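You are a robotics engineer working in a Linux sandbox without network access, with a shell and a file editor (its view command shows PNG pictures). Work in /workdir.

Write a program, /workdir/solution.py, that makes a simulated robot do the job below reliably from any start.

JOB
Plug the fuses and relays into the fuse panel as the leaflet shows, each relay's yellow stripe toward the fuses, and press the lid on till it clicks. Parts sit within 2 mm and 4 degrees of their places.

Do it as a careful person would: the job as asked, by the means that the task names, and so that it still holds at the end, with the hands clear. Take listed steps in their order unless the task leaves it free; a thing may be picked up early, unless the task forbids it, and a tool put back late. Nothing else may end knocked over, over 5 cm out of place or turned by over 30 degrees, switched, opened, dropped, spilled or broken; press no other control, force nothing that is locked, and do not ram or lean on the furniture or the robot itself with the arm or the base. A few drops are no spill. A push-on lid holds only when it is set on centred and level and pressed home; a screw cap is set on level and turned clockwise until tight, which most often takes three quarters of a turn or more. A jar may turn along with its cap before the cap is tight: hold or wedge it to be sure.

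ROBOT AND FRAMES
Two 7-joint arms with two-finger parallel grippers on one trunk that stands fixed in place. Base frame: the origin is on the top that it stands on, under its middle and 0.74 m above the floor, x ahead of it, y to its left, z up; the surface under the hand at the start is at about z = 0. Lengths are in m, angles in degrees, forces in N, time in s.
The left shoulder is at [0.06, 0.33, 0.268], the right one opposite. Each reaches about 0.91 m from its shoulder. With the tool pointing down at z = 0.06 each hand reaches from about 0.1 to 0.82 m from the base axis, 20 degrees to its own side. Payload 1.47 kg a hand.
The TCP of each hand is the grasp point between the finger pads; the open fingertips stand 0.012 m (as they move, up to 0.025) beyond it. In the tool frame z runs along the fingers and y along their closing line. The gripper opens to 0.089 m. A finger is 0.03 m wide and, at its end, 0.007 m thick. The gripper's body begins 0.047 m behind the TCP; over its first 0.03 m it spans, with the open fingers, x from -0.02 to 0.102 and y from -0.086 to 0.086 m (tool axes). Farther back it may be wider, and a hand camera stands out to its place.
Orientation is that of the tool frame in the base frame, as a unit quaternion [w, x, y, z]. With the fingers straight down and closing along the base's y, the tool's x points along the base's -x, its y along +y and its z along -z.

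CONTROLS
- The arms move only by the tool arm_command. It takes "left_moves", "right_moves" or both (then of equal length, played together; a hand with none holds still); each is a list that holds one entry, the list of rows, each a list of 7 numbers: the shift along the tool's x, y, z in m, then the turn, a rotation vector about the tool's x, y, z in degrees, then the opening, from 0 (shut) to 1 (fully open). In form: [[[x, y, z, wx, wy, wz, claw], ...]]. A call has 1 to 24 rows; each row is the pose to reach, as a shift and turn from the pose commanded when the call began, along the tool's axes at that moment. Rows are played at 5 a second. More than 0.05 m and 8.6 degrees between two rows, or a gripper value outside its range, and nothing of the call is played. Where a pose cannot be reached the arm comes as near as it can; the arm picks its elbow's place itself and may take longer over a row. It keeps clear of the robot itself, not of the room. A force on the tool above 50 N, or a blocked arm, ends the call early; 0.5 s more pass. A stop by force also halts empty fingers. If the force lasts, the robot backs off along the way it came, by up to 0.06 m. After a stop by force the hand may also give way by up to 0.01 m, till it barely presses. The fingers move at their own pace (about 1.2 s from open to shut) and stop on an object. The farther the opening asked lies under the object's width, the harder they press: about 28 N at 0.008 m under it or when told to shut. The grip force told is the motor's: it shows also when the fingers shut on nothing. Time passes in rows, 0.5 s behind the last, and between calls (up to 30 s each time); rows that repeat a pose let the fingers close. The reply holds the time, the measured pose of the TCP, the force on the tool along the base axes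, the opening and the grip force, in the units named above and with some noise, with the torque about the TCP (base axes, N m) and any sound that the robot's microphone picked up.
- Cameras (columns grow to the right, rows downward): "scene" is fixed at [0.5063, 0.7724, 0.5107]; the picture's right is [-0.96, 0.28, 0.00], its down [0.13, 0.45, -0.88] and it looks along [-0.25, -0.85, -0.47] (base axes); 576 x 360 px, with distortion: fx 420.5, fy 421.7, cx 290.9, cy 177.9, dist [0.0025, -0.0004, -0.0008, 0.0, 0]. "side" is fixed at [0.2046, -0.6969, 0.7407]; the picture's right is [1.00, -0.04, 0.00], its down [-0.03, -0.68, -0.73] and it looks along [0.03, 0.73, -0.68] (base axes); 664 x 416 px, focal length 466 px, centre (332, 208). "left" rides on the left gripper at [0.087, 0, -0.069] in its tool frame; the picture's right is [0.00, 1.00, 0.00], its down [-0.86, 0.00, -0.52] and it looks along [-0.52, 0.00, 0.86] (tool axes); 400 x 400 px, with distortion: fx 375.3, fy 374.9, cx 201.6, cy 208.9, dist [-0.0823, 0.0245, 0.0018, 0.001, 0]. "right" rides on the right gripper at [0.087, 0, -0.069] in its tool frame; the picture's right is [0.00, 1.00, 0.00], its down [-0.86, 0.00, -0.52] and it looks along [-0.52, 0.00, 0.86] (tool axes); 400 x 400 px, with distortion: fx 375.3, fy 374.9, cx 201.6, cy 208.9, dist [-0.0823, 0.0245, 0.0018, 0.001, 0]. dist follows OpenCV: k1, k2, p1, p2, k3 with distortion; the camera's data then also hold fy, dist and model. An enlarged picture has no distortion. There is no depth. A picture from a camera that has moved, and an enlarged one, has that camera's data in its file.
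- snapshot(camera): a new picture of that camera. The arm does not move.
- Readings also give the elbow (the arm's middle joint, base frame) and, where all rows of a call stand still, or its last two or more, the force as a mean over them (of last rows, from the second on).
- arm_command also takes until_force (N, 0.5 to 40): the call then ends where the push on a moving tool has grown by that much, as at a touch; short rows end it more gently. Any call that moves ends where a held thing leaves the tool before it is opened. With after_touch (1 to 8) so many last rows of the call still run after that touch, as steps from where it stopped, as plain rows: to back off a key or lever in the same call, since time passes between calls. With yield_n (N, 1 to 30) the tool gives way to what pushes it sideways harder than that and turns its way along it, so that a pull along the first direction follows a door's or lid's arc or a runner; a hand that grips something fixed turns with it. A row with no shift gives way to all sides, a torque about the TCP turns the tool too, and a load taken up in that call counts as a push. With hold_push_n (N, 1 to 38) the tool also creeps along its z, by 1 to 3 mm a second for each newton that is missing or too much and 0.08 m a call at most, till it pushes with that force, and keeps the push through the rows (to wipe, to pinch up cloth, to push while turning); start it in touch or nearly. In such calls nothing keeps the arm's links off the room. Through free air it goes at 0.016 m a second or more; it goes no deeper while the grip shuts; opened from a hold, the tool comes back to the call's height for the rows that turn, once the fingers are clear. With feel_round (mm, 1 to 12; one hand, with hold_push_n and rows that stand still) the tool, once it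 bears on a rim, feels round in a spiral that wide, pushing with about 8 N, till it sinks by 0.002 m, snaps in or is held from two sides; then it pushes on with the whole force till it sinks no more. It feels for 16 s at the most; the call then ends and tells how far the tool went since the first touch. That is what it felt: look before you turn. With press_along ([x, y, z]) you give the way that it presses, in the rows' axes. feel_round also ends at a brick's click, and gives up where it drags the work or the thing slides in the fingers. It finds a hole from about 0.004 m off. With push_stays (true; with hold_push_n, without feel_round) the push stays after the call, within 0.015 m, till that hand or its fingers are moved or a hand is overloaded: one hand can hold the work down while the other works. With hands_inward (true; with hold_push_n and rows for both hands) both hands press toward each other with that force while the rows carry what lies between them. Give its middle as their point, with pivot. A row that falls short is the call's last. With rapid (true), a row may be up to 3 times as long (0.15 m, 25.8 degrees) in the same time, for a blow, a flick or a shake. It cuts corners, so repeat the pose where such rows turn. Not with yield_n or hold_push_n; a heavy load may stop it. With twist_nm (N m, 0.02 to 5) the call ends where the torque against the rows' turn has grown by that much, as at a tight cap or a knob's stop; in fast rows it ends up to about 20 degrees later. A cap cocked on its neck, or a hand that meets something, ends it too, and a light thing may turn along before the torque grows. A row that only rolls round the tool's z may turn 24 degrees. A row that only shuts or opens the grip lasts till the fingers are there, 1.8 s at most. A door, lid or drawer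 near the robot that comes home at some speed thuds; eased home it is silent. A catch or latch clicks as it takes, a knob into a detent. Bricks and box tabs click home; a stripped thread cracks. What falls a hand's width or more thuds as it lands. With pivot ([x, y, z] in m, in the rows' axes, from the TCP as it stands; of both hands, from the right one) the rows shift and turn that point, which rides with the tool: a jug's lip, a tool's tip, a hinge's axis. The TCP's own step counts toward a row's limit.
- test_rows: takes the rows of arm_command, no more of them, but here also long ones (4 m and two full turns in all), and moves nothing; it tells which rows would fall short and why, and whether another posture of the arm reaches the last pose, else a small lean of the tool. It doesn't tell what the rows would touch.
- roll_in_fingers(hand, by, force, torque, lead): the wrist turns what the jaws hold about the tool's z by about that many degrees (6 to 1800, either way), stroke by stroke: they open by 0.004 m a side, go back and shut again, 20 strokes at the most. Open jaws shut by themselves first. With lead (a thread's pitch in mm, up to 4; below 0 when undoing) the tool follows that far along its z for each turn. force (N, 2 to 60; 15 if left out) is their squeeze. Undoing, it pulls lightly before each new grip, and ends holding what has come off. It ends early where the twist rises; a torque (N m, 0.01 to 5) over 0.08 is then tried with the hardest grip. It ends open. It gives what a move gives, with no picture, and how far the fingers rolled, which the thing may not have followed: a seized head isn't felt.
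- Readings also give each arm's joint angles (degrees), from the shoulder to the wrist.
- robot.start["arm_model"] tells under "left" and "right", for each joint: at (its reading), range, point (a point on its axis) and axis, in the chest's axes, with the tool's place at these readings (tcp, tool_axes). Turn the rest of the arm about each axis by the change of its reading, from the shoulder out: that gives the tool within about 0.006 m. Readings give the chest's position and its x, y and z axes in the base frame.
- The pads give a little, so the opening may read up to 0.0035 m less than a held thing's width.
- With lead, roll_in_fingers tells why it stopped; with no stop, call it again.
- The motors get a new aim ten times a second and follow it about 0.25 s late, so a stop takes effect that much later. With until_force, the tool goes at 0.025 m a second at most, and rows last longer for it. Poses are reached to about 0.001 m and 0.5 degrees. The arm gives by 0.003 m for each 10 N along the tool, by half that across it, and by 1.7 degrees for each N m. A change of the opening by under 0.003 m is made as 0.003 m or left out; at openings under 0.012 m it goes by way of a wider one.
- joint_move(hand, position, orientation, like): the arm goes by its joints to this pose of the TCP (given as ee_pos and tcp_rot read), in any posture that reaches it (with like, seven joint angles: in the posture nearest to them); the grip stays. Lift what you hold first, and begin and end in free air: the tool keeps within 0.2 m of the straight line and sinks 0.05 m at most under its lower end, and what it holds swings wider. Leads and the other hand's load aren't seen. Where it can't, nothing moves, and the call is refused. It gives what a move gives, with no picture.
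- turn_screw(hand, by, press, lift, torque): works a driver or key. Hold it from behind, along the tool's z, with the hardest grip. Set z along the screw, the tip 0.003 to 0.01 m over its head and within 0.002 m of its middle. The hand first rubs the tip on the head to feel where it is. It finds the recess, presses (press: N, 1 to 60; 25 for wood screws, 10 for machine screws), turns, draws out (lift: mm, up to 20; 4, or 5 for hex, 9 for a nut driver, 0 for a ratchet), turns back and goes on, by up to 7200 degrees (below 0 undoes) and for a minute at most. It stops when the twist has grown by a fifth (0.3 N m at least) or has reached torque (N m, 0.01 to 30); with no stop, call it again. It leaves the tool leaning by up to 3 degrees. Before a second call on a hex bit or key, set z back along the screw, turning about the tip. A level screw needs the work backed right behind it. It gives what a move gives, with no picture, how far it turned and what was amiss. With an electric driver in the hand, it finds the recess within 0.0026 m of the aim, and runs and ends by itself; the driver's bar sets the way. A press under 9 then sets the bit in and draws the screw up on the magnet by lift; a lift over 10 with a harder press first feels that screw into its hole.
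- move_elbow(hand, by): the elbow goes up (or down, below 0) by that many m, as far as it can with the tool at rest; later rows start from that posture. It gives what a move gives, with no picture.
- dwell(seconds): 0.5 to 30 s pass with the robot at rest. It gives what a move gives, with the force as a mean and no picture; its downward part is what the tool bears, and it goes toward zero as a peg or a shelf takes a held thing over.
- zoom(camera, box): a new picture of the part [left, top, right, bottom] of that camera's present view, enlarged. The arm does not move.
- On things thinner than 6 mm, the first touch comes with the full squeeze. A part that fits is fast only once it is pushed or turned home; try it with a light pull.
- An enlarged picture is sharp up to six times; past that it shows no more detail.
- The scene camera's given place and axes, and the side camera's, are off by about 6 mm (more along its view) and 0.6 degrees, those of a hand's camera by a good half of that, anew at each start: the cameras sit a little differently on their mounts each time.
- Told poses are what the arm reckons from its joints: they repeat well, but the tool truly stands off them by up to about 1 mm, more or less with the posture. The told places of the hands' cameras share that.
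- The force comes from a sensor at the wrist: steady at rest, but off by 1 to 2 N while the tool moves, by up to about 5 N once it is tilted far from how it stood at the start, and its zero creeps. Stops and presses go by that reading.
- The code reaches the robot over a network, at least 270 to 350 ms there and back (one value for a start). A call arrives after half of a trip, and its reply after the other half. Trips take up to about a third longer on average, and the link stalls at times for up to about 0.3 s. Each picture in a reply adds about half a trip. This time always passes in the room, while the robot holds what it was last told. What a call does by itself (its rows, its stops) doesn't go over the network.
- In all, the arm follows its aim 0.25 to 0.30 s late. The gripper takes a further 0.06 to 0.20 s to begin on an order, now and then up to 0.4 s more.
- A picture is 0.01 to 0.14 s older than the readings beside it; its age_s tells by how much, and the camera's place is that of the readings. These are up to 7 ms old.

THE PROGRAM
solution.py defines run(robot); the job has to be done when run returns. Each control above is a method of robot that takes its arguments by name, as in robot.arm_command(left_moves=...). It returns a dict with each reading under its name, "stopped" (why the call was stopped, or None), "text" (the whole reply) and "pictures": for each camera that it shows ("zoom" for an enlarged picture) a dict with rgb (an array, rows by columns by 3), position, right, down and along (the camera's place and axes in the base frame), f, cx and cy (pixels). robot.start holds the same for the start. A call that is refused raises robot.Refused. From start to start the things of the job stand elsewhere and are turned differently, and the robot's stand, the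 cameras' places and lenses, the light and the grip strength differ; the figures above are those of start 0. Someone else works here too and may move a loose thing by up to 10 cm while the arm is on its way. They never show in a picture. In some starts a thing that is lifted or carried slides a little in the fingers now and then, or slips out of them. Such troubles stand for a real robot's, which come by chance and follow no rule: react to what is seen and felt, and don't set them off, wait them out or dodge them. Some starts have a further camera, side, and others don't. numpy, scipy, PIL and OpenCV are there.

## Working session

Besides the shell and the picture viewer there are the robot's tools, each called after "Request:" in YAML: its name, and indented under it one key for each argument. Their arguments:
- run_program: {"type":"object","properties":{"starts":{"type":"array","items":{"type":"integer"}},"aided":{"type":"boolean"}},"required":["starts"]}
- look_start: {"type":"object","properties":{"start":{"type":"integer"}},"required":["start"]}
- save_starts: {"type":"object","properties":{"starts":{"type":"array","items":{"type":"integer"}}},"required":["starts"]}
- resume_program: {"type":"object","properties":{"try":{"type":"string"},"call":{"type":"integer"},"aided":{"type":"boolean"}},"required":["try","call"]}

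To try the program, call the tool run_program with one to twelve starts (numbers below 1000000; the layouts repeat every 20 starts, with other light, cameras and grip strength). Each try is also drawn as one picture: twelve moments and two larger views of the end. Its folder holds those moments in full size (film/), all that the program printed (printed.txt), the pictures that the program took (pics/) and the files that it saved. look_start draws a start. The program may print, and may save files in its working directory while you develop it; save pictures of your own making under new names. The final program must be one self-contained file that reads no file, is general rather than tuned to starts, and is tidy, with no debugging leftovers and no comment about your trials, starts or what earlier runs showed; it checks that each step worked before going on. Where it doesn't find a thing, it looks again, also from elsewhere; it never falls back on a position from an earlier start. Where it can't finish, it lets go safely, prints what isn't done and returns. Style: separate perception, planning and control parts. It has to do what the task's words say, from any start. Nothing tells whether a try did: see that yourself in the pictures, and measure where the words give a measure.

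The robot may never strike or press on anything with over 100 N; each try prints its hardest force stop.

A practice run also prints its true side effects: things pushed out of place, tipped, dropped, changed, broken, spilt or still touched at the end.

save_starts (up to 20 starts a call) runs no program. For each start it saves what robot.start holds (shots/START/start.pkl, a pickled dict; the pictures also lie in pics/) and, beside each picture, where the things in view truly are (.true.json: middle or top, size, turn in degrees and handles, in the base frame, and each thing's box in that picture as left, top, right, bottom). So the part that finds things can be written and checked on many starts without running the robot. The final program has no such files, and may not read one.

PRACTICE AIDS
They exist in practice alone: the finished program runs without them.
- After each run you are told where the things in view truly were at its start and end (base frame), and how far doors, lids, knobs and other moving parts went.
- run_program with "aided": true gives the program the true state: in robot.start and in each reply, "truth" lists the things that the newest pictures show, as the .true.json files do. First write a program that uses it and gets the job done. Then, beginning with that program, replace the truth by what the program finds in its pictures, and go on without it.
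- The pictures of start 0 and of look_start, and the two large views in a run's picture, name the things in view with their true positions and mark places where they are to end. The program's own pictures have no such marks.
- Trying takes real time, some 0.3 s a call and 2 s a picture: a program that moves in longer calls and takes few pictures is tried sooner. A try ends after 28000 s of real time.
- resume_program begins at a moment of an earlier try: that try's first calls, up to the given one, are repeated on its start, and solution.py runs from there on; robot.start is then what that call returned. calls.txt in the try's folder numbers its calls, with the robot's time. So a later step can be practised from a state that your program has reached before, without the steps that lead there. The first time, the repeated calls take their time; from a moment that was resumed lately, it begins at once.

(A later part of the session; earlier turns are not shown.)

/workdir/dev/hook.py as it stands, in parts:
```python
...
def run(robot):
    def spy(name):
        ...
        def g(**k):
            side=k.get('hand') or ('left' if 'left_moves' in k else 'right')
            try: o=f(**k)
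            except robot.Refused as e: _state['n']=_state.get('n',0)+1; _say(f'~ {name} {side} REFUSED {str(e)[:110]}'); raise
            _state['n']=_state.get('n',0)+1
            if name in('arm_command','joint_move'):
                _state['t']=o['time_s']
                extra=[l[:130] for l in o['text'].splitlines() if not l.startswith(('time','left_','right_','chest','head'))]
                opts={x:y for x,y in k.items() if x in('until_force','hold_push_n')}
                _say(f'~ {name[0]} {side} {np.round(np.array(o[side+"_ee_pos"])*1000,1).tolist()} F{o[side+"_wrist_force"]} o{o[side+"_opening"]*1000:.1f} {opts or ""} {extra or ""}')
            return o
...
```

Request:
run_program:
  starts: [6,10,17]

```text
start 6: the program ran to its end; ended at 1515 s after 780 calls; force stops 0; side effects: none; picture: runs/012_start6/film.png
truly, at the start (base frame, m): maxi fuse middle [0.16, 0.247, 0.004], turned -24.0 degrees; maxi fuse middle [0.169, 0.141, 0.004], turned -60.0 degrees; maxi fuse middle [0.235, 0.104, 0.004], turned 91.0 degrees; maxi fuse middle [0.418, 0.19, 0.004], turned 161.0 degrees; maxi fuse middle [0.427, 0.289, 0.004], turned 124.0 degrees; maxi fuse middle [0.214, 0.032, 0.004], turned -60.0 degrees; plug-in relay middle [0.103, -0.109, 0.014], turned 141.0 degrees; plug-in relay middle [0.404, -0.103, 0.014], turned 126.0 degrees; plug-in relay middle [0.207, -0.167, 0.014], turned 125.0 degrees; plug-in relay middle [0.258, -0.084, 0.014], turned -89.0 degrees; fuse panel lid middle [0.431, 0.044, 0.031], turned -91.0 degrees; fuse leaflet middle [0.625, -0.023, 0.133], turned -89.0 degrees
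truly, at the end (base frame, m): maxi fuse middle [0.286, 0.097, 0.041], turned -90.0 degrees; maxi fuse middle [0.286, -0.027, 0.041], turned -90.0 degrees; maxi fuse middle [0.286, 0.035, 0.041], turned -90.0 degrees; maxi fuse middle [0.286, 0.128, 0.041], turned -90.0 degrees; maxi fuse middle [0.286, 0.066, 0.041], turned -90.0 degrees; maxi fuse middle [0.286, 0.004, 0.041], turned -90.0 degrees; plug-in relay middle [0.334, 0.074, 0.043], turned -90.0 degrees; plug-in relay middle [0.334, -0.019, 0.043], turned -90.0 degrees; plug-in relay middle [0.334, 0.12, 0.043], turned -90.0 degrees; plug-in relay middle [0.334, 0.027, 0.043], turned -90.0 degrees; fuse panel lid middle [0.31, 0.05, 0.058], turned -90.0 degrees
R1: the relay is not in the left hand
left [] calls 780 pics 131 t 1514.9 cpu 94

start 10: the program ran to its end; ended at 1199 s after 691 calls; force stops 1, the hardest at 50 N; side effects: none; picture: runs/012_start10/film.png
truly, at the start (base frame, m): maxi fuse middle [0.11, 0.126, 0.004], turned 176.0 degrees; maxi fuse middle [0.254, 0.248, 0.004], turned -52.0 degrees; maxi fuse middle [0.439, 0.234, 0.004], turned -57.0 degrees; maxi fuse middle [0.218, 0.123, 0.004], turned 28.0 degrees; maxi fuse middle [0.467, 0.105, 0.004], turned 83.0 degrees; maxi fuse middle [0.404, 0.107, 0.004], turned 162.0 degrees; plug-in relay middle [0.406, -0.199, 0.014], turned -75.0 degrees; plug-in relay middle [0.179, -0.207, 0.014], turned -45.0 degrees; plug-in relay middle [0.154, -0.04, 0.014], turned -63.0 degrees; plug-in relay middle [0.429, -0.386, 0.014], turned 33.0 degrees; fuse panel lid middle [0.432, -0.046, 0.031], turned -95.0 degrees; fuse leaflet middle [0.634, 0.027, 0.133], turned -86.0 degrees
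truly, at the end (base frame, m): maxi fuse middle [0.286, -0.004, 0.041], turned -90.0 degrees; maxi fuse middle [0.286, -0.128, 0.041], turned -90.0 degrees; maxi fuse middle [0.286, -0.065, 0.041], turned -90.0 degrees; maxi fuse middle [0.286, 0.027, 0.041], turned -90.0 degrees; maxi fuse middle [0.286, -0.034, 0.041], turned -90.0 degrees; maxi fuse middle [0.286, -0.096, 0.041], turned -90.0 degrees; plug-in relay middle [0.334, -0.026, 0.043], turned -90.0 degrees; plug-in relay middle [0.334, -0.12, 0.043], turned -90.0 degrees; plug-in relay middle [0.334, 0.02, 0.043], turned -90.0 degrees; plug-in relay middle [0.334, -0.073, 0.043], turned -90.0 degrees; fuse panel lid middle [0.31, -0.05, 0.058], turned -90.0 degrees; trailer hub middle [0.29, 0.585, 0.03], turned -90.0 degrees
left [] calls 691 pics 97 t 1199.0 cpu 55

start 17: the program ran to its end; ended at 922 s after 556 calls; force stops 0; side effects: fb relay grey is still touched; picture: runs/012_start17/film.png
truly, at the start (base frame, m): maxi fuse middle [0.125, 0.175, 0.004], turned -14.0 degrees; maxi fuse middle [0.119, 0.059, 0.004], turned 28.0 degrees; maxi fuse middle [0.204, 0.128, 0.004], turned -11.0 degrees; maxi fuse middle [0.236, 0.071, 0.004], turned -78.0 degrees; maxi fuse middle [0.232, -0.005, 0.004], turned -60.0 degrees; maxi fuse middle [0.309, 0.427, 0.004], turned 7.0 degrees; plug-in relay middle [0.417, -0.111, 0.014], turned 19.0 degrees; plug-in relay middle [0.212, -0.092, 0.014], turned -85.0 degrees; plug-in relay middle [0.457, -0.202, 0.014], turned -131.0 degrees; plug-in relay middle [0.479, -0.102, 0.014], turned 151.0 degrees; fuse panel lid middle [0.435, 0.066, 0.031], turned 88.0 degrees; fuse leaflet middle [0.644, 0.05, 0.133], turned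 -90.0 degrees
truly, at the end (base frame, m): maxi fuse middle [0.125, 0.175, 0.004], turned -14.0 degrees; maxi fuse middle [0.119, 0.059, 0.004], turned 28.0 degrees; maxi fuse middle [0.204, 0.128, 0.004], turned -11.0 degrees; maxi fuse middle [0.236, 0.071, 0.004], turned -78.0 degrees; maxi fuse middle [0.232, -0.005, 0.004], turned -60.0 degrees; maxi fuse middle [0.309, 0.427, 0.004], turned 7.0 degrees; plug-in relay middle [0.325, 0.092, 0.055], turned -91.0 degrees; plug-in relay middle [0.24, 0.541, 0.288], turned -160.0 degrees; plug-in relay middle [0.334, 0.12, 0.043], turned -90.0 degrees; plug-in relay middle [0.479, -0.102, 0.014], turned 151.0 degrees; fuse panel lid middle [0.435, 0.066, 0.031], turned 88.0 degrees; trailer hub middle [0.29, 0.685, 0.03], turned -90.0 degrees
R2: the pins did not find their slots
R2: the relay is not in the right hand
R2: the relay did not snap home
R2: the left arm fell short of its aim
there is no place to lay the relay down
R2: there is no place to lay the relay down
there is no place to lay the relay down
R2: there is no place to lay the relay down
there is no place to lay the relay down
R2: there is no place to lay the relay down
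there is no place to lay the relay down
Giving up: R2 failed 7 times. Not done: R2, R3, R4, F1, F2, F3, F4, F5, F6, lid.
there is no place to lay the relay down
left ['R2', 'R3', 'R4', 'F1', 'F2', 'F3', 'F4', 'F5', 'F6', 'lid'] calls 556 pics 118 t 921.6 cpu 76
```

```bash
cd /workdir && grep -n "persist(R2)" runs/012_start17/trace.txt; awk '/persist\(R2\)/{f=1} f' runs/012_start17/trace.txt | cut -c1-210 | head -150
```

```text
198: 140  274.6 persist(R2)
 140  274.6 persist(R2)
 141  275.9   ~ a left [326.2, 123.2, 172.3] F[0.0, -0.2, 0.0] o34.0  ["left joints allow a turn about the tool's z of: [40.0, -360.0]"]
 141  275.9   fetch(R2)
 141  275.9     choose(R2)
 141  275.9       survey([0.411, 0.05, 0.037])
 141  275.9       choose_part(R2) = [relay@[412, -114, 14],relay@[213, -87, 14],7.243]
 141  275.9     = relay@[412, -114, 14]
 141  275.9     pick(relay@[412, -114, 14], [G(c0.3 w28 o41)])
 141  275.9       reach_for(relay@[412, -114, 14], [G(c0.3 w28 o41)])
 142  277.0         ~ a left [326.2, 123.2, 179.1] F[-0.2, -0.1, 0.1] o34.0  ["left joints allow a turn about the tool's z of: [40.0, -360.0]"]
 143  282.0         ~ j left [239.4, 540.7, 319.8] F[0.1, -0.2, -0.2] o34.0  
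 144  283.0         ~ a right [312.1, -203.9, 236.1] F[-0.3, -0.6, -0.4] o88.3  ["right joints allow a turn about the tool's z of: [140.0, -340.0]"]
 145  284.9         ~ a right [312.1, -203.9, 236.1] F[-0.4, -0.5, -0.4] o41.6  ["right joints allow a turn about the tool's z of: [140.0, -340.0]"]
 146  287.5         ~ j right [428.1, -108.6, 178.8] F[-0.2, -0.3, 0.1] o41.6  
 147  288.7         ~ a right [427.5, -110.8, 105.4] F[0.0, -0.7, -0.5] o41.6  ["right joints allow a turn about the tool's z of: [160.0, -180.0]"]
 147  288.7         confirm(right, relay@[412, -114, 14])
 148  288.7           picture 42 right zoom
 148  288.7           refit_part([v42], relay, P[423.6, -110.0, 14.1][59.0, 83.3, 83.3], True) = [0.8569,P[423.7, -109.4, 13.8][58.9, 83.4, 83.5]]
 148  288.7         come_down(right, P[427.7, -108.0, 30.1][-177.4, -30.6, -0.0])
 149  290.5           ~ a right [429.0, -108.7, 79.1] F[-0.5, -0.5, -0.6] o41.6  ["right joints allow a turn about the tool's z of: [160.0, -190.0]"]
 150  291.5           ~ a right [427.7, -108.0, 80.2] F[0.0, -0.7, -0.6] o41.6  ["right joints allow a turn about the tool's z of: [160.0, -190.0]"]
 151  294.6           ~ a right [427.8, -108.8, 28.8] F[-0.2, -0.4, -0.1] o41.6 {'until_force': 5} ["right joints allow a turn about the tool's z of: [210.0, -230.0]"]
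 151  294.6         = True
 151  294.6       = [right,G(c0.3 w28 o41)]
 152  296.2       ~ a right [427.7, -108.8, 29.0] F[-0.4, -0.5, 0.3] o28.0  ["right joints allow a turn about the tool's z of: [210.0, -230.0]"]
 153  298.5       ~ a right [427.6, -109.4, 179.7] F[-0.1, -0.6, -0.6] o28.0  ["right joints allow a turn about the tool's z of: [160.0, -180.0]"]
 153  298.5     = right
 153  298.5     choose_part(R2) = [relay@[412, -114, 14],relay@[213, -87, 14],7.019]
 153  298.5     hand_over(right)
 154  301.5       ~ j right [300.5, -0.6, 179.4] F[-0.3, -0.7, -0.3] o28.0  
 155  302.9       ~ a left [239.6, 540.6, 319.8] F[0.0, -0.3, -0.1] o51.9  ["left joints allow a turn about the tool's z of: [330.0, -190.0]"]
 156  306.0       ~ j left [300.0, 73.3, 229.5] F[-0.3, 0.0, -0.2] o51.9  
 157  306.0       picture 43 left zoom
 157  306.0       fit_held([v43], relay, P[300.1, 0.2, 180.0][-101.0, 101.0, 41.7], P[-3.9, 0.0, 15.8][-69.2, 69.1, -69.1]) = [0.7675,P[-4.7, -0.7, 20.3][-81.5, 80.3, -60.3]]
 157  306.0       find_stripe(v43, P[300.8, 17.9, 168.9][118.6, -0.2, -1.1]) = P[300.8, 17.9, 168.9][118.6, -0.2, -1.1]
 158  307.8       ~ a left [300.2, 65.2, 210.0] F[0.0, -0.1, -0.1] o51.9  ["left joints allow a turn about the tool's z of: [360.0, -10.0]"]
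 159  309.8       ~ a left [300.9, 47.3, 193.2] F[0.0, 0.2, -0.2] o51.9 {'until_force': 5} ["left joints allow a turn about the tool's z of: [340.0, -10.0]"]
 160  311.5       ~ a left [301.0, 48.1, 192.2] F[1.0, 2.2, -0.2] o31.2  ["left joints allow a turn about the tool's z of: [340.0, -10.0]"]
 161  312.9       ~ a right [300.4, -0.9, 179.1] F[-0.3, -0.9, 0.0] o44.0  ["right joints allow a turn about the tool's z of: [100.0, -350.0]"]
 162  314.4       ~ a right [300.9, -65.4, 243.1] F[0.2, -0.9, 0.4] o44.0  ["right joints allow a turn about the tool's z of: [90.0, -350.0]"]
 162  314.4     = left
 162  314.4   = left
 162  314.4   plug(left, R2)
 163  316.2     ~ a right [300.5, -65.0, 242.9] F[-0.4, -0.7, -0.2] o88.3  ["right joints allow a turn about the tool's z of: [90.0, -350.0]"]
 164  317.9     ~ j right [311.8, -204.4, 236.1] F[-1.5, -0.9, -0.1] o88.3  
 165  325.2     ~ j left [334.8, 73.8, 180.5] F[-0.3, -0.3, 0.2] o31.2  
 166  326.4     ~ a left [334.8, 74.1, 118.8] F[-0.1, -0.1, 0.1] o31.2  ["left joints allow a turn about the tool's z of: [40.0, -320.0]"]
 166  326.4     line_up(left, right, P[334.8, 73.0, 82.0][180.0, -0.1, 0.0])
 167  327.5       ~ a left [334.7, 74.3, 118.5] F[-0.1, -0.2, 0.1] o31.2  ["left joints allow a turn about the tool's z of: [40.0, -320.0]"]
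 168  328.5       ~ a left [334.7, 73.2, 119.5] F[-0.1, -0.1, 0.1] o31.2  ["left joints allow a turn about the tool's z of: [40.0, -320.0]"]
 169  329.6       ~ a left [334.7, 73.2, 119.6] F[-0.1, -0.2, 0.1] o31.2  ["left joints allow a turn about the tool's z of: [40.0, -320.0]"]
 170  329.6       picture 44 left zoom
 171  329.6       picture 45 right zoom
 171  329.6       fit_held([v44,v45], relay, P[335.1, 72.4, 119.6][0.0, 179.9, -0.4], P[0.5, 0.0, 37.3][0.0, 0.0, 180.0]) = [0.6172,P[0.3, 0.4, 34.1][-6.1, -0.7, 179.8]]
 172  332.3       ~ a left [337.8, 74.0, 116.3] F[-0.1, -0.1, -0.1] o31.2  ["left joints allow a turn about the tool's z of: [30.0, -320.0]"]
 173  333.3       ~ a left [336.5, 72.9, 116.1] F[-0.2, 0.0, -0.1] o31.2  ["left joints allow a turn about the tool's z of: [30.0, -310.0]"]
 174  334.4       ~ a left [337.5, 73.3, 115.9] F[-0.1, 0.0, -0.1] o31.2  ["left joints allow a turn about the tool's z of: [30.0, -320.0]"]
 175  334.4       picture 46 left zoom
 176  334.4       picture 47 right zoom
 176  334.4       fit_held([v46,v47], relay, P[337.9, 72.5, 115.9][-0.2, -176.3, -0.4], P[0.3, 0.4, 34.1][-6.1, -0.7, 179.8]) = [0.548,P[0.0, 0.8, 33.9][6.4, 1.3, -179.5]]
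 176  334.4     feel_in(left, P[337.2, 71.8, 70.8][0.4, -175.9, -1.2], 0.012, [[0,0]])
 177  336.8       ~ a left [336.6, 72.7, 86.7] F[-1.1, 0.2, 3.1] o30.8  ["left joints allow a turn about the tool's z of: [30.0, -310.0]"]
 178  337.9       ~ a left [337.0, 72.4, 86.7] F[-1.2, 0.6, 5.1] o30.8  ["left joints allow a turn about the tool's z of: [30.0, -310.0]"]
 179  339.0       ~ a left [337.3, 72.5, 86.7] F[-2.1, 1.4, 7.8] o30.8  ["left joints allow a turn about the tool's z of: [30.0, -310.0]"]
 180  340.3       ~ a left [337.2, 72.8, 86.7] F[-0.3, 0.2, 1.1] o30.8 {'until_force': 7} ["left joints allow a turn about the tool's z of: [30.0, -310.0]", "stopped in row 3 (left hand): the force on the tool 
 181  341.5       ~ a left [336.7, 73.0, 93.2] F[0.0, 0.0, -0.2] o30.8  ["left joints allow a turn about the tool's z of: [30.0, -310.0]"]
 181  341.5     = False
 181  341.5     line_up(left, right, P[334.8, 73.0, 82.0][180.0, -0.1, 0.0])
 182  342.6       ~ a left [337.1, 72.6, 115.3] F[-0.1, -0.4, 0.0] o30.8  ["left joints allow a turn about the tool's z of: [30.0, -310.0]"]
 183  343.6       ~ a left [337.0, 72.6, 115.8] F[-0.3, -0.2, 0.0] o30.8  ["left joints allow a turn about the tool's z of: [30.0, -310.0]"]
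 184  344.7       ~ a left [335.8, 72.5, 115.5] F[0.0, -0.1, 0.4] o30.8  ["left joints allow a turn about the tool's z of: [30.0, -310.0]"]
 185  344.7       picture 48 left zoom
 186  344.7       picture 49 right zoom
 186  344.7       fit_held([v48,v49], relay, P[336.2, 71.7, 115.5][0.7, -176.2, -1.2], P[0.0, 0.8, 33.9][6.4, 1.3, -179.5]) = [0.5233,P[-0.7, 1.8, 34.3][3.1, 2.3, -179.4]]
 186  344.7     feel_in(left, P[335.3, 70.3, 71.3][0.7, -178.0, -2.3], 0.012, [11])
 187  347.1       ~ a left [335.8, 70.7, 87.0] F[0.1, -0.2, 0.0] o30.8  ["left joints allow a turn about the tool's z of: [30.0, -310.0]"]
 188  348.2       ~ a left [335.2, 71.1, 86.6] F[0.0, -0.9, 2.0] o30.8  ["left joints allow a turn about the tool's z of: [40.0, -310.0]"]
 189  349.3       ~ a left [334.7, 71.0, 86.6] F[0.8, 0.2, 2.8] o30.8  ["left joints allow a turn about the tool's z of: [40.0, -310.0]"]
 190  350.5       ~ a left [334.3, 71.4, 86.6] F[-0.1, -0.3, 0.1] o30.8 {'until_force': 7} ["left joints allow a turn about the tool's z of: [40.0, -310.0]", "stopped in row 2 (left hand): the force on the tool
 191  351.8       ~ a left [334.4, 71.5, 92.5] F[0.0, -0.2, 0.0] o30.8  ["left joints allow a turn about the tool's z of: [40.0, -310.0]"]
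 192  352.8       ~ a left [336.3, 71.0, 86.6] F[0.0, -0.4, 0.3] o30.8  ["left joints allow a turn about the tool's z of: [30.0, -310.0]"]
 193  353.9       ~ a left [336.4, 70.9, 86.6] F[-0.2, -0.1, 0.2] o30.8  ["left joints allow a turn about the tool's z of: [30.0, -310.0]"]
 194  354.9       ~ a left [336.6, 70.7, 86.6] F[-0.6, 0.2, 2.4] o30.8  ["left joints allow a turn about the tool's z of: [30.0, -310.0]"]
 195  356.2       ~ a left [337.0, 71.2, 86.6] F[-0.1, 0.0, 0.6] o30.8 {'until_force': 7} ["left joints allow a turn about the tool's z of: [30.0, -310.0]", "stopped in row 3 (left hand): the force on the tool 
 196  357.5       ~ a left [336.5, 71.0, 92.2] F[-0.1, -0.4, 0.0] o30.8  ["left joints allow a turn about the tool's z of: [30.0, -310.0]"]
 197  358.6       ~ a left [333.1, 71.6, 86.4] F[0.0, -0.1, 0.1] o30.8  ["left joints allow a turn about the tool's z of: [30.0, -310.0]"]
 198  359.6       ~ a left [333.4, 70.8, 86.4] F[0.0, -0.2, 0.1] o30.8  ["left joints allow a turn about the tool's z of: [30.0, -310.0]"]
 199  361.0       ~ a left [333.6, 70.8, 86.3] F[-0.3, -0.2, 0.3] o30.8 {'until_force': 7} ["left joints allow a turn about the tool's z of: [30.0, -310.0]", "stopped in row 3 (left hand): the force on the tool
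 200  362.2       ~ a left [333.5, 71.0, 92.3] F[0.0, -0.4, -0.2] o30.8  ["left joints allow a turn about the tool's z of: [40.0, -310.0]"]
 201  363.3       ~ a left [335.4, 72.8, 86.4] F[0.2, -0.3, 1.3] o30.8  ["left joints allow a turn about the tool's z of: [30.0, -310.0]"]
 202  364.3       ~ a left [335.0, 72.9, 86.5] F[-0.2, -0.3, 0.4] o30.8  ["left joints allow a turn about the tool's z of: [30.0, -310.0]"]
 203  365.4       ~ a left [334.0, 72.7, 86.6] F[0.1, -0.3, -0.1] o30.8  ["left joints allow a turn about the tool's z of: [30.0, -310.0]"]
 204  366.8       ~ a left [334.6, 72.2, 86.3] F[0.1, -0.3, 0.3] o30.8 {'until_force': 7} ["left joints allow a turn about the tool's z of: [30.0, -310.0]", "stopped in row 3 (left hand): the force on the tool 
 205  368.0       ~ a left [334.3, 72.3, 92.2] F[-0.1, -0.2, 0.0] o30.8  ["left joints allow a turn about the tool's z of: [30.0, -310.0]"]
 206  369.1       ~ a left [334.9, 69.1, 86.4] F[-0.2, -0.1, 0.3] o30.8  ["left joints allow a turn about the tool's z of: [30.0, -310.0]"]
 207  370.1       ~ a left [334.8, 69.2, 86.5] F[-0.2, -0.2, 0.3] o30.8  ["left joints allow a turn about the tool's z of: [30.0, -310.0]"]
 208  371.2       ~ a left [334.9, 70.4, 86.3] F[-0.3, -0.2, 0.2] o30.8  ["left joints allow a turn about the tool's z of: [30.0, -310.0]"]
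 209  372.5       ~ a left [335.3, 70.0, 86.3] F[-0.7, 0.0, 0.5] o30.8 {'until_force': 7} ["left joints allow a turn about the tool's z of: [30.0, -310.0]", "stopped in row 2 (left hand): the force on the tool 
 210  373.7       ~ a left [335.0, 70.2, 91.9] F[-0.3, -0.2, -0.2] o30.8  ["left joints allow a turn about the tool's z of: [30.0, -310.0]"]
 211  374.8       ~ a left [336.9, 72.5, 86.7] F[-0.4, -0.2, 0.1] o30.8  ["left joints allow a turn about the tool's z of: [30.0, -310.0]"]
 212  375.8       ~ a left [336.8, 72.5, 86.9] F[-0.3, -0.1, 0.1] o30.8  ["left joints allow a turn about the tool's z of: [30.0, -310.0]"]
 213  376.9       ~ a left [335.9, 72.9, 86.3] F[0.1, -0.5, 1.4] o30.8  ["left joints allow a turn about the tool's z of: [30.0, -310.0]"]
 214  378.2       ~ a left [336.0, 72.8, 86.2] F[-0.5, -0.1, 0.9] o30.8 {'until_force': 7} ["left joints allow a turn about the tool's z of: [30.0, -310.0]", "stopped in row 3 (left hand): the force on the tool
 215  379.5       ~ a left [336.0, 72.9, 91.8] F[0.0, -0.1, -0.1] o30.8  ["left joints allow a turn about the tool's z of: [30.0, -310.0]"]
 216  380.6       ~ a left [333.1, 69.1, 86.5] F[0.0, -0.1, 0.0] o30.8  ["left joints allow a turn about the tool's z of: [40.0, -310.0]"]
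 217  381.6       ~ a left [333.3, 69.3, 86.6] F[0.0, -0.1, -0.1] o30.8  ["left joints allow a turn about the tool's z of: [30.0, -310.0]"]
 218  382.7       ~ a left [333.1, 70.5, 86.5] F[-0.4, -0.2, 0.2] o30.8  ["left joints allow a turn about the tool's z of: [40.0, -310.0]"]
 219  384.0       ~ a left [333.1, 69.6, 86.0] F[-0.3, 0.0, -0.2] o30.4 {'until_force': 7} ["left joints allow a turn about the tool's z of: [30.0, -310.0]", "stopped in row 3 (left hand): the force on the tool
 220  385.3       ~ a left [333.1, 69.6, 92.4] F[-0.2, -0.1, -0.1] o30.4  ["left joints allow a turn about the tool's z of: [40.0, -310.0]"]
 221  386.3       ~ a left [336.3, 70.5, 85.9] F[0.2, -0.7, 0.2] o30.4  ["left joints allow a turn about the tool's z of: [30.0, -310.0]"]
 222  387.4       ~ a left [336.5, 69.3, 86.2] F[-0.2, -0.1, 0.0] o30.4  ["left joints allow a turn about the tool's z of: [30.0, -310.0]"]
 223  388.4       ~ a left [336.3, 69.4, 86.9] F[-0.2, -0.3, 0.1] o30.4  ["left joints allow a turn about the tool's z of: [30.0, -310.0]"]
 224  389.8       ~ a left [336.6, 69.0, 86.1] F[0.1, -0.3, 0.1] o30.0 {'until_force': 7} ["left joints allow a turn about the tool's z of: [30.0, -310.0]", "stopped in row 3 (left hand): the force on the tool 
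 225  391.0       ~ a left [336.2, 69.1, 92.0] F[-0.4, 0.0, 0.0] o30.0  ["left joints allow a turn about the tool's z of: [30.0, -310.0]"]
 226  392.1       ~ a left [334.2, 73.1, 86.5] F[-0.2, -0.2, 0.0] o30.0  ["left joints allow a turn about the tool's z of: [30.0, -310.0]"]
 227  393.1       ~ a left [332.7, 72.9, 86.3] F[-0.1, -0.1, 0.0] o30.0  ["left joints allow a turn about the tool's z of: [30.0, -310.0]"]
 228  394.2       ~ a left [333.1, 71.7, 86.1] F[0.0, 0.0, 0.0] o30.0  ["left joints allow a turn about the tool's z of: [30.0, -310.0]"]
 229  395.5       ~ a left [333.5, 72.3, 85.7] F[0.0, -0.3, -0.2] o29.5 {'until_force': 7} ["left joints allow a turn about the tool's z of: [30.0, -310.0]", "stopped in row 3 (left hand): the force on the tool
 230  396.8       ~ a left [333.5, 71.9, 91.5] F[0.0, -0.2, 0.0] o29.5  ["left joints allow a turn about the tool's z of: [40.0, -310.0]"]
 231  397.8       ~ a left [337.9, 71.0, 86.6] F[-0.4, -0.2, 0.1] o29.5  ["left joints allow a turn about the tool's z of: [30.0, -310.0]"]
 232  399.1       ~ a left [338.7, 71.1, 86.7] F[0.0, -0.1, 0.0] o29.5  ["left joints allow a turn about the tool's z of: [30.0, -310.0]"]
 233  400.1       ~ a left [337.8, 71.4, 86.5] F[-0.2, -0.1, 0.1] o29.5  ["left joints allow a turn about the tool's z of: [30.0, -310.0]"]
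 234  401.4       ~ a left [338.2, 71.3, 85.3] F[-0.3, -0.3, 0.2] o29.3 {'until_force': 7} ["left joints allow a turn about the tool's z of: [30.0, -310.0]", "stopped in row 3 (left hand): the force on the tool
 235  402.7       ~ a left [337.7, 70.9, 91.3] F[-0.3, -0.3, -0.2] o29.3  ["left joints allow a turn about the tool's z of: [30.0, -310.0]"]
 236  403.8       ~ a left [331.8, 71.5, 86.9] F[-0.2, 0.0, 0.0] o29.3  ["left joints allow a turn about the tool's z of: [40.0, -310.0]"]
 237  404.8       ~ a left [331.0, 70.6, 86.4] F[-0.3, -0.1, 0.0] o29.3  ["left joints allow a turn about the tool's z of: [40.0, -310.0]"]
 238  405.9       ~ a left [331.8, 71.6, 86.2] F[-0.1, -0.1, 0.0] o29.3  ["left joints allow a turn about the tool's z of: [30.0, -310.0]"]
 239  407.2       ~ a left [332.3, 71.1, 85.4] F[-0.4, -0.1, 0.3] o29.3 {'until_force': 7} ["left joints allow a turn about the tool's z of: [30.0, -310.0]", "stopped in row 3 (left hand): the force on the tool
 240  408.4       ~ a left [331.9, 71.4, 91.1] F[-0.2, 0.1, -0.1] o29.3  ["left joints allow a turn about the tool's z of: [40.0, -310.0]"]
 240  408.4     = False
 240  408.4   !! plug: the pins did not find their slots
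 240  408.4   recover()
 241  409.7     ~ a right [312.4, -226.1, 280.9] F[0.0, -0.5, -0.4] o88.3  ["right joints allow a turn about the tool's z of: [150.0, -340.0]"]
 241  409.7     lay_down(left)
 242  411.9       ~ j right [240.1, -541.4, 319.3] F[-0.1, -0.6, -0.1] o88.3  
 243  413.6       ~ a left [334.3, 69.4, 180.0] F[-0.1, -0.4, -0.2] o29.3  ["left joints allow a turn about the tool's z of: [40.0, -320.0]"]
 244  415.9       ~ j left [511.4, -8.4, 179.4] F[-0.3, 0.2, -0.3] o28.0  
 245  418.2       ~ a left [455.3, -218.6, 54.2] F[-0.3, 0.0, -0.5] o28.0  ["left joints allow a turn about the tool's z of: [40.0, -300.0]"]
 246  421.0       ~ a left [446.4, -256.6, 31.4] F[-0.2, 0.0, -0.4] o28.0 {'until_force': 3} ["left joints allow a turn about the tool's z of: [40.0, -300.0]"]
 247  422.5       ~ a left [446.6, -256.3, 31.3] F[-0.3, -0.1, -0.3] o44.0  ["left joints allow a turn about the tool's z of: [40.0, -300.0]"]
 248  424.9       ~ a left [512.3, -7.4, 180.7] F[-0.1, -0.2, -0.4] o44.0  ["left joints allow a turn about the tool's z of: [50.0, -300.0]"]
 248  424.9   fetch(R2)
 248  424.9     choose(R2)
 248  424.9       survey([0.411, 0.05, 0.037])
 249  426.0         ~ a left [512.7, -7.4, 180.2] F[-0.4, 0.0, -0.5] o44.0  ["left joints allow a turn about the tool's z of: [50.0, -300.0]"]
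 250  427.9         ~ a left [512.5, -7.2, 180.5] F[-0.3, 0.0, -0.5] o88.8  ["left joints allow a turn about the tool's z of: [50.0, -300.0]"]
 251  430.1         ~ j left [477.9, 97.5, 359.0] F[-0.7, -0.5, 0.1] o88.8  
 252  430.1         picture 50 left
 252  430.1         fit_lid([v50], P[551.9, -109.0, 0.0][0.0, 0.0, 59.8]) = [P[561.6, -102.3, 0.0][0.0, 0.0, 66.6],0.1061]
 252  430.1         fit_lid([v50], P[435.7, 67.6, 0.0][0.0, 0.0, -2.3]) = [P[435.6, 66.5, -0.6][0.0, 0.0, -1.7],0.7242]
```

```bash
cd /workdir && sed -i "s/('time','left_','right_','chest','head')/('time','left','right','chest','head')/; s/l\[:130\]/l[:60]/" dev/hook.py && sed -i -E 's/"(left|right) joints allow[^"]*",? ?//; s/ \[\]$//' runs/012_*/trace.txt && for s in 6 10; do grep -E "persist|fit_held|feel_in|!!|snap|click|make_room|push\(|50 N|choose_part|REFUSED|  = (True|False)" runs/012_start$s/trace.txt | grep -A1 -vE "  = (True|False)" | grep -v "^--" | sed -E 's/P\[[^]]*\]\[[^]]*\], P/P/' | cut -c1-170 | awk '!/choose_part/ || !seen[$3]++' | head -120; done | grep -vE "persist|= True" | head -150
```

```text
  98  219.4       choose_part(R1) = [relay@[211, -172, 14],relay@[258, -77, 14],27.59]
 108  246.9     !! pick: the relay is not in the left hand
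 108  246.9   !! fetch: the relay is not in the left hand
 136  308.8     make_room(relay@[227, -114, 14])
 170  394.5       fit_held([v61], relay, P[-4.0, 0.1, 16.7][-69.3, 69.0, -69.1]) = [0.7638,P[-2.3, 0.0, 16.7][-69.4, 68.8, -69.2]]
 184  420.4       fit_held([v62,v63], relay, P[0.6, 0.0, 39.7][0.0, 0.0, 180.0]) = [0.7967,P[0.0, 0.5, 37.6][-1.1, 1.9, -179.9]]
 184  420.4     feel_in(left, P[333.5, 119.5, 74.6][-0.4, 179.3, 1.9], 0.012, [[0,0]])
 190  432.6       ~ a left [333.4, 119.3, 73.1] F[-2.4, -0.4, 36.6] o27.9 {'hold_push_n': 37} ['heard: snap']
 195  439.9       choose_part(R2) = [relay@[108, -112, 14],relay@[407, -107, 14],9.298]
 195  439.9     make_room(relay@[108, -112, 14])
 214  480.3         ~ joint_move left REFUSED it found no way there; nothing moved
 216  486.1         ~ joint_move left REFUSED it found no way there; nothing moved
 235  529.7       fit_held([v68], relay, P[-4.0, -0.0, 15.5][-69.5, 69.3, -69.4]) = [0.6743,P[-3.9, -0.2, 15.5][-69.2, 68.7, -69.7]]
 249  555.5       fit_held([v69,v70], relay, P[0.2, 0.0, 38.0][0.0, 0.0, 180.0]) = [0.7643,P[0.0, 1.0, 36.1][0.1, 2.5, -179.9]]
 249  555.5     feel_in(left, P[334.1, 72.3, 73.0][0.4, -179.9, -2.5], 0.012, [[0,0]])
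 254  563.4     = False
 258  565.7       fit_held([v71,v72], relay, P[0.0, 1.0, 36.1][0.1, 2.5, -179.9]) = [0.7481,P[-0.1, 0.7, 36.5][-0.3, 3.4, -179.9]]
 258  565.7     feel_in(left, P[333.8, 72.2, 73.4][-0.3, 179.8, 3.4], 0.012, [11])
 264  578.1       ~ a left [333.2, 73.0, 72.4] F[-1.4, -0.8, 36.1] o27.9 {'hold_push_n': 37} ['heard: snap']
 269  585.8       choose_part(R3) = [relay@[258, -77, 14],relay@[407, -107, 14],52.7]
 269  585.8     make_room(relay@[258, -77, 14])
 307  675.0       fit_held([v77], relay, P[-4.6, -0.1, 16.1][-68.8, 69.6, -69.5]) = [0.791,P[-2.7, -0.2, 15.7][-69.1, 69.5, -69.5]]
 321  699.6       fit_held([v78,v79], relay, P[0.0, 0.0, 38.7][0.0, 0.0, 180.0]) = [0.7589,P[-0.8, 0.3, 36.0][-1.0, 1.5, -179.9]]
 321  699.6     feel_in(left, P[332.9, 26.9, 72.9][-0.4, 179.4, 1.5], 0.012, [[0,0]])
 326  709.5       ~ a left [332.4, 26.0, 74.6] F[0.3, -0.3, 16.2] o27.9 {'hold_push_n': 22} ['heard: snap']
 332  717.8       choose_part(R4) = [relay@[407, -107, 14],None,inf]
 332  717.8     make_room(relay@[407, -107, 14])
 369  792.0       fit_held([v84], relay, P[-4.1, -0.1, 16.9][-69.3, 69.7, -69.5]) = [0.7122,P[-4.0, -0.3, 16.4][-69.0, 69.1, -69.7]]
 383  816.5       fit_held([v85,v86], relay, P[-0.1, 0.0, 37.9][0.0, 0.0, 180.0]) = [0.7233,P[-0.8, 0.5, 36.3][-0.4, 1.4, -179.9]]
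 383  816.5     feel_in(left, P[333.3, -19.8, 73.3][-0.4, 179.8, 1.4], 0.012, [[0,0]])
 389  828.6       ~ a left [332.3, -19.9, 72.4] F[0.3, 0.6, 35.1] o27.9 {'hold_push_n': 37} ['heard: snap']
 396  838.3       choose_part(F1) = [fuse@[218, 28, 4],fuse@[413, 195, 4],0.1456]
 404  854.9     make_room(fuse@[413, 195, 4])
 440  931.7       fit_held([v93], fuse, P[-5.3, 0.0, 22.4][-69.3, 69.2, -69.0]) = [0.937,P[-3.0, 0.1, 21.4][-69.0, 69.0, -69.3]]
 454  953.7       fit_held([v94,v95], fuse, P[0.1, 0.0, 38.6][0.0, 0.0, 0.0]) = [0.8082,P[1.9, -0.4, 36.5][-0.0, 0.2, -0.2]]
 454  953.7     feel_in(right, P[284.0, 128.0, 73.5][-180.0, 0.1, 0.3], 0.0127, [[0,0]])
 459  961.8     = False
 464  965.3       fit_held([v96,v97], fuse, P[1.9, -0.4, 36.5][-0.0, 0.2, -0.2]) = [0.7948,P[1.9, -0.4, 36.2][-0.3, 0.3, 0.1]]
 464  965.3     feel_in(right, P[284.1, 127.8, 73.2][-179.7, -0.4, 0.5], 0.0127, [11])
 480  990.3       ~ a right [284.2, 127.6, 73.4] F[-0.8, -2.4, 37.3] o8.8 {'hold_push_n': 37} ['heard: snap']
 487  999.7       choose_part(F2) = [fuse@[154, 252, 4],fuse@[235, 99, 5],9.258]
 492 1009.9         ~ joint_move right REFUSED it found no way there; nothing moved
 492 1009.9     make_room(fuse@[154, 252, 4])
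 495 1013.1           ~ joint_move right REFUSED it found no way there; nothing moved
 497 1014.7           ~ joint_move right REFUSED it found no way there; nothing moved
 500 1017.3           ~ joint_move right REFUSED it found no way there; nothing moved
 502 1018.9           ~ joint_move right REFUSED it found no way there; nothing moved
 538 1092.1       fit_held([v102], fuse, P[-5.8, 0.1, 21.7][-69.6, 68.9, -69.0]) = [0.9291,P[-5.5, 0.2, 20.1][-70.5, 69.5, -68.8]]
 552 1113.5       fit_held([v103,v104], fuse, P[-0.1, 0.0, 36.1][0.0, 0.0, 0.0]) = [0.8206,P[1.8, -0.3, 33.5][-0.2, 0.5, 0.0]]
 557 1118.3       fit_held([v105,v106], fuse, P[1.8, -0.3, 33.5][-0.2, 0.5, 0.0]) = [0.8047,P[1.7, -0.4, 33.7][-0.5, 0.3, 0.4]]
 557 1118.3     feel_in(right, P[284.3, 96.7, 70.7][-179.5, -0.9, 0.4], 0.0127, [[0,0]])
 560 1125.7       ~ a right [285.1, 96.6, 71.1] F[0.1, -1.2, 20.4] o8.8 {'hold_push_n': 22} ['heard: snap']
 565 1133.2       choose_part(F3) = [fuse@[424, 298, 4],fuse@[166, 149, 4],28.92]
 580 1163.4       fit_held([v108], fuse, P[-5.4, 0.0, 21.6][-69.4, 69.1, -69.1]) = [0.9472,P[-2.4, 0.0, 20.2][-70.7, 70.3, -68.5]]
 594 1184.4       fit_held([v109,v110], fuse, P[0.9, 0.0, 39.5][0.0, 0.0, 0.0]) = [0.8561,P[2.9, -0.5, 37.3][-0.0, -1.1, -0.0]]
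 599 1189.4       fit_held([v111,v112], fuse, P[2.9, -0.5, 37.3][-0.0, -1.1, -0.0]) = [0.8272,P[2.8, -0.7, 37.1][-0.0, -1.0, 0.2]]
 599 1189.4     feel_in(right, P[282.5, 65.7, 74.0][-180.0, -0.5, -1.6], 0.0127, [[0,0]])
 604 1198.9       ~ a right [283.6, 66.1, 74.9] F[-1.1, -1.7, 20.9] o8.8 {'hold_push_n': 22} ['heard: snap']
 609 1205.8       choose_part(F4) = [fuse@[235, 99, 5],fuse@[218, 28, 4],19.7]
 609 1205.8     make_room(fuse@[235, 99, 5])
 649 1289.5       fit_held([v117], fuse, P[-6.0, -0.0, 21.6][-68.9, 69.3, -69.4]) = [0.9284,P[-4.4, 0.1, 20.7][-70.0, 70.4, -68.9]]
 663 1310.7       fit_held([v118,v119], fuse, P[0.5, 0.0, 37.5][0.0, 0.0, 0.0]) = [0.8393,P[2.5, -0.6, 35.0][-0.5, 1.3, 0.2]]
 668 1315.6       fit_held([v120,v121], fuse, P[2.5, -0.6, 35.0][-0.5, 1.3, 0.2]) = [0.8472,P[2.6, -0.4, 35.0][0.1, 1.4, 0.1]]
 668 1315.6     feel_in(right, P[284.3, 35.1, 72.0][179.9, 0.3, -2.2], 0.0127, [[0,0]])
 674 1327.8       ~ a right [284.7, 35.0, 72.2] F[-0.3, -0.8, 35.8] o8.8 {'hold_push_n': 37} ['heard: snap']
 680 1336.2       choose_part(F5) = [fuse@[218, 28, 4],fuse@[166, 149, 4],30.95]
 695 1364.6       fit_held([v123], fuse, P[-6.0, -0.0, 22.2][-68.9, 69.4, -69.5]) = [0.8735,P[-4.3, -0.1, 21.6][-68.6, 68.7, -69.9]]
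 709 1388.8       fit_held([v124,v125], fuse, P[-0.5, 0.0, 37.9][0.0, 0.0, 180.0]) = [0.8124,P[-0.9, 0.5, 35.2][0.5, -0.8, 179.9]]
 709 1388.8     feel_in(left, P[285.0, 3.6, 72.2][0.0, 179.7, 0.8], 0.0127, [[0,0]])
  97  207.3       choose_part(R1) = [relay@[151, -35, 14],relay@[175, -203, 14],14.44]
 111  233.1       fit_held([v38], relay, P[-4.1, 0.0, 16.9][-69.0, 69.1, -69.2]) = [0.8173,P[-3.3, -0.2, 15.3][-69.7, 69.5, -68.6]]
 125  257.4       fit_held([v39,v40], relay, P[0.3, 0.0, 38.2][0.0, 0.0, 180.0]) = [0.7786,P[0.8, 0.9, 36.3][-3.0, -1.7, 179.4]]
 125  257.4     feel_in(left, P[336.5, 18.3, 73.3][-0.9, -178.1, -1.7], 0.012, [[0,0]])
 130  264.8     = False
 135  268.0       fit_held([v41,v42], relay, P[0.8, 0.9, 36.3][-3.0, -1.7, 179.4]) = [0.7854,P[1.0, 0.7, 36.7][-2.6, -2.3, 179.4]]
 135  268.0     feel_in(left, P[336.5, 18.2, 73.6][-1.0, -178.3, -2.3], 0.012, [11])
 151  291.8       ~ a left [335.0, 19.2, 72.6] F[-0.6, 0.4, 36.5] o28.0 {'hold_push_n': 37} ['heard: snap']
 156  298.6       choose_part(R2) = [relay@[404, -193, 14],relay@[175, -203, 14],3.591]
 184  361.4       fit_held([v48], relay, P[-4.3, -0.0, 15.6][-69.0, 69.3, -69.2]) = [0.7921,P[-3.8, -0.3, 14.7][-68.8, 68.6, -69.6]]
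 198  385.4       fit_held([v49,v50], relay, P[-0.0, 0.0, 37.9][0.0, 0.0, 180.0]) = [0.8415,P[-0.6, 0.7, 37.6][-0.3, 2.1, -179.8]]
 198  385.4     feel_in(left, P[333.7, -28.2, 74.6][-0.2, 179.8, 2.1], 0.012, [[0,0]])
 203  392.8     = False
 208  396.1       fit_held([v51,v52], relay, P[-0.6, 0.7, 37.6][-0.3, 2.1, -179.8]) = [0.8576,P[-1.0, 1.0, 37.9][-0.2, 2.8, -179.6]]
 208  396.1     feel_in(left, P[333.4, -28.7, 74.8][-0.6, 179.9, 2.8], 0.012, [11])
 229  426.0       ~ a left [333.5, -27.4, 73.2] F[-0.7, 0.6, 35.4] o28.0 {'hold_push_n': 37} ['heard: snap']
 235  434.2       choose_part(R3) = [relay@[424, -390, 14],relay@[176, -203, 14],15.79]
 251  465.1       fit_held([v54], relay, P[-4.5, -0.0, 16.6][-69.2, 69.2, -69.4]) = [0.8031,P[-3.3, -0.2, 15.3][-69.9, 69.6, -68.9]]
 265  490.3       fit_held([v55,v56], relay, P[0.1, 0.0, 38.0][0.0, 0.0, 180.0]) = [0.8191,P[-0.6, 0.8, 37.3][-1.8, 2.1, -179.8]]
 265  490.3     feel_in(left, P[333.0, -74.8, 74.2][-0.2, 178.8, 2.1], 0.012, [[0,0]])
 270  497.8     = False
 275  501.0       fit_held([v57,v58], relay, P[-0.6, 0.8, 37.3][-1.8, 2.1, -179.8]) = [0.813,P[-0.8, 0.8, 37.4][-1.5, 3.0, -179.6]]
 275  501.0     feel_in(left, P[332.9, -75.1, 74.3][-0.4, 179.0, 3.0], 0.012, [11])
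 295  526.4       ~ a left [332.5, -73.8, 85.4] F[-0.3, 0.3, 0.1] o28.0  ['stops so far: 1, the hardest at 50 N', 'stopped in row 2 (left hand): the force on the tool pas
 296  527.5       ~ a left [332.3, -76.3, 89.0] F[-0.3, 0.5, 0.1] o28.0  ['stops so far: 1, the hardest at 50 N']
 297  528.6       ~ a left [332.6, -76.5, 89.7] F[-0.3, 0.2, -0.1] o28.0  ['stops so far: 1, the hardest at 50 N']
 298  529.6       ~ a left [333.2, -76.8, 88.4] F[-0.1, 0.0, -0.3] o28.0  ['stops so far: 1, the hardest at 50 N']
 299  531.1       ~ a left [332.6, -75.9, 85.1] F[-0.4, 0.9, 0.5] o28.0 {'until_force': 7} ['stops so far: 1, the hardest at 50 N', "stopped in row 3 (left hand): the for
 300  532.4       ~ a left [332.2, -76.7, 91.0] F[0.0, 0.4, -0.1] o28.0  ['stops so far: 1, the hardest at 50 N']
 301  533.4       ~ a left [334.8, -73.3, 89.0] F[-0.5, 0.3, 0.0] o28.0  ['stops so far: 1, the hardest at 50 N']
 302  534.5       ~ a left [334.4, -73.2, 89.2] F[-0.2, 0.6, -0.2] o28.0  ['stops so far: 1, the hardest at 50 N']
 303  535.6       ~ a left [334.2, -73.2, 89.1] F[0.0, 0.6, -0.2] o28.0  ['stops so far: 1, the hardest at 50 N']
 304  537.2       ~ a left [332.8, -74.5, 83.0] F[-0.3, -1.4, -0.8] o28.0 {'until_force': 7} ['stops so far: 1, the hardest at 50 N', "stopped in row 4 (left hand): the f
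 305  539.8       ~ a left [333.2, -74.8, 78.0] F[-2.2, 0.8, 20.7] o28.0 {'hold_push_n': 22} ['stops so far: 1, the hardest at 50 N']
 306  542.5       ~ a left [333.4, -73.8, 72.1] F[-1.4, -0.6, 34.9] o28.0 {'hold_push_n': 37} ['heard: snap', 'stops so far: 1, the hardest at 50 N']
 307  544.0     ~ a left [333.3, -73.7, 72.1] F[5.4, -8.7, 14.7] o28.0  ['stops so far: 1, the hardest at 50 N']
 308  545.0     ~ a left [333.3, -73.7, 72.1] F[8.6, -13.8, 3.7] o28.0  ['stops so far: 1, the hardest at 50 N']
 309  546.1     ~ a left [333.3, -73.6, 72.1] F[9.3, -14.7, 1.6] o28.0  ['stops so far: 1, the hardest at 50 N']
 310  548.1     ~ a left [333.3, -73.6, 72.0] F[0.0, 0.6, 0.4] o34.0  ['stops so far: 1, the hardest at 50 N']
 311  549.4     ~ a left [328.0, -65.6, 115.3] F[0.0, 0.6, 0.5] o34.0  ['stops so far: 1, the hardest at 50 N']
 312  550.6   ~ a left [328.0, -68.7, 164.3] F[-0.7, 0.5, 0.4] o34.0  ['stops so far: 1, the hardest at 50 N']
 312  550.6       choose_part(R4) = [relay@[176, -203, 14],None,inf]
 313  552.7         ~ j right [240.1, -539.5, 320.2] F[-0.6, 0.5, 0.3] o88.8  ['stops so far: 1, the hardest at 50 N']
 314  553.7         ~ a left [328.2, -69.2, 180.4] F[-0.3, 0.6, 0.4] o34.0  ['stops so far: 1, the hardest at 50 N']
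 315  555.0         ~ a left [328.0, -70.5, 180.1] F[-0.4, 0.4, 0.3] o40.8  ['stops so far: 1, the hardest at 50 N']
 316  555.0         ~ joint_move left REFUSED it found no way there; nothing moved
 317  557.5         ~ j left [299.4, 241.0, 299.9] F[-0.5, 0.5, 0.4] o40.8  ['stops so far: 1, the hardest at 50 N']
 318  557.5         ~ joint_move left REFUSED it found no way there; nothing moved
 318  557.5     make_room(relay@[176, -203, 14])
 319  560.7           ~ a left [299.5, 240.5, 299.9] F[0.0, 0.4, 0.5] o40.8  ['stops so far: 1, the hardest at 50 N']
 320  561.8           ~ a left [299.5, 240.5, 299.9] F[0.2, 0.5, 0.4] o40.8  ['stops so far: 1, the hardest at 50 N']
 321  561.8           ~ joint_move left REFUSED it found no way there; nothing moved
 322  563.3           ~ j left [299.5, 240.5, 299.9] F[0.0, 0.4, 0.5] o40.8  ['stops so far: 1, the hardest at 50 N']
 323  563.3           ~ joint_move left REFUSED it found no way there; nothing moved
 324  564.7           ~ a left [299.5, 240.5, 299.9] F[-0.3, 0.4, 0.5] o40.8  ['stops so far: 1, the hardest at 50 N']
 325  565.7           ~ a left [299.5, 240.5, 299.9] F[-0.1, 0.4, 0.5] o40.8  ['stops so far: 1, the hardest at 50 N']
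 326  565.7           ~ joint_move left REFUSED it found no way there; nothing moved
 327  567.2           ~ j left [299.5, 240.5, 299.9] F[0.0, 0.2, 0.5] o40.8  ['stops so far: 1, the hardest at 50 N']
 328  567.2           ~ joint_move left REFUSED it found no way there; nothing moved
 329  568.6           ~ a left [299.5, 240.5, 299.9] F[0.0, 0.5, 0.5] o40.8  ['stops so far: 1, the hardest at 50 N']
 330  569.8           ~ a left [299.5, 240.5, 299.9] F[-0.1, 0.3, 0.5] o48.8  ['stops so far: 1, the hardest at 50 N']
 331  569.8           ~ joint_move left REFUSED it found no way there; nothing moved
 332  571.3           ~ j left [299.5, 240.5, 299.9] F[0.0, 0.6, 0.6] o48.8  ['stops so far: 1, the hardest at 50 N']
 333  571.3           ~ joint_move left REFUSED it found no way there; nothing moved
 334  572.7           ~ a left [299.5, 240.5, 299.9] F[-0.1, 0.5, 0.5] o48.8  ['stops so far: 1, the hardest at 50 N']
 335  574.1           ~ a left [299.5, 240.5, 299.8] F[-0.2, 0.5, 0.4] o40.0  ['stops so far: 1, the hardest at 50 N']
 336  577.2           ~ j left [144.2, -170.9, 179.7] F[-0.3, 0.6, 0.4] o40.0  ['stops so far: 1, the hardest at 50 N']
 337  579.4           ~ a left [158.8, -185.8, 101.8] F[-0.3, 0.5, 0.3] o40.0  ['stops so far: 1, the hardest at 50 N']
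 339  581.0             ~ a left [165.1, -190.9, 77.7] F[-0.5, 0.5, 0.7] o40.0  ['stops so far: 1, the hardest at 50 N']
 340  582.1             ~ a left [163.3, -191.4, 76.8] F[-0.5, 0.4, 0.5] o40.0  ['stops so far: 1, the hardest at 50 N']
 341  584.9             ~ a left [174.1, -200.7, 29.4] F[-0.2, 0.6, 0.3] o40.0 {'until_force': 5} ['stops so far: 1, the hardest at 50 N']
 342  586.6         ~ a left [173.9, -200.4, 29.2] F[-0.7, 0.8, 0.4] o28.0  ['stops so far: 1, the hardest at 50 N']
 343  588.8         ~ a left [145.8, -171.1, 179.6] F[-0.4, 0.4, -0.6] o28.0  ['stops so far: 1, the hardest at 50 N']
 344  588.8         ~ joint_move left REFUSED it found no way there; nothing moved
 345  591.5         ~ j left [299.6, 240.5, 299.8] F[0.0, 0.3, 0.3] o28.0  ['stops so far: 1, the hardest at 50 N']
 346  591.5         ~ joint_move left REFUSED it found no way there; nothing moved
 347  597.4         ~ j left [207.5, -140.8, 179.9] F[-0.5, 0.8, 0.2] o28.0  ['stops so far: 1, the hardest at 50 N']
 348  598.9         ~ a left [179.4, -146.6, 72.5] F[-0.2, 0.3, 0.4] o28.0  ['stops so far: 1, the hardest at 50 N']
 349  601.7         ~ a left [168.4, -149.1, 29.3] F[-0.1, 0.5, 0.3] o28.0 {'until_force': 3} ['stops so far: 1, the hardest at 50 N']
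 350  603.2         ~ a left [168.5, -148.9, 29.1] F[-0.2, 0.4, 0.6] o44.0  ['stops so far: 1, the hardest at 50 N']
 351  604.8         ~ a left [208.5, -140.1, 179.6] F[-0.2, 1.0, 0.6] o44.0  ['stops so far: 1, the hardest at 50 N']
```

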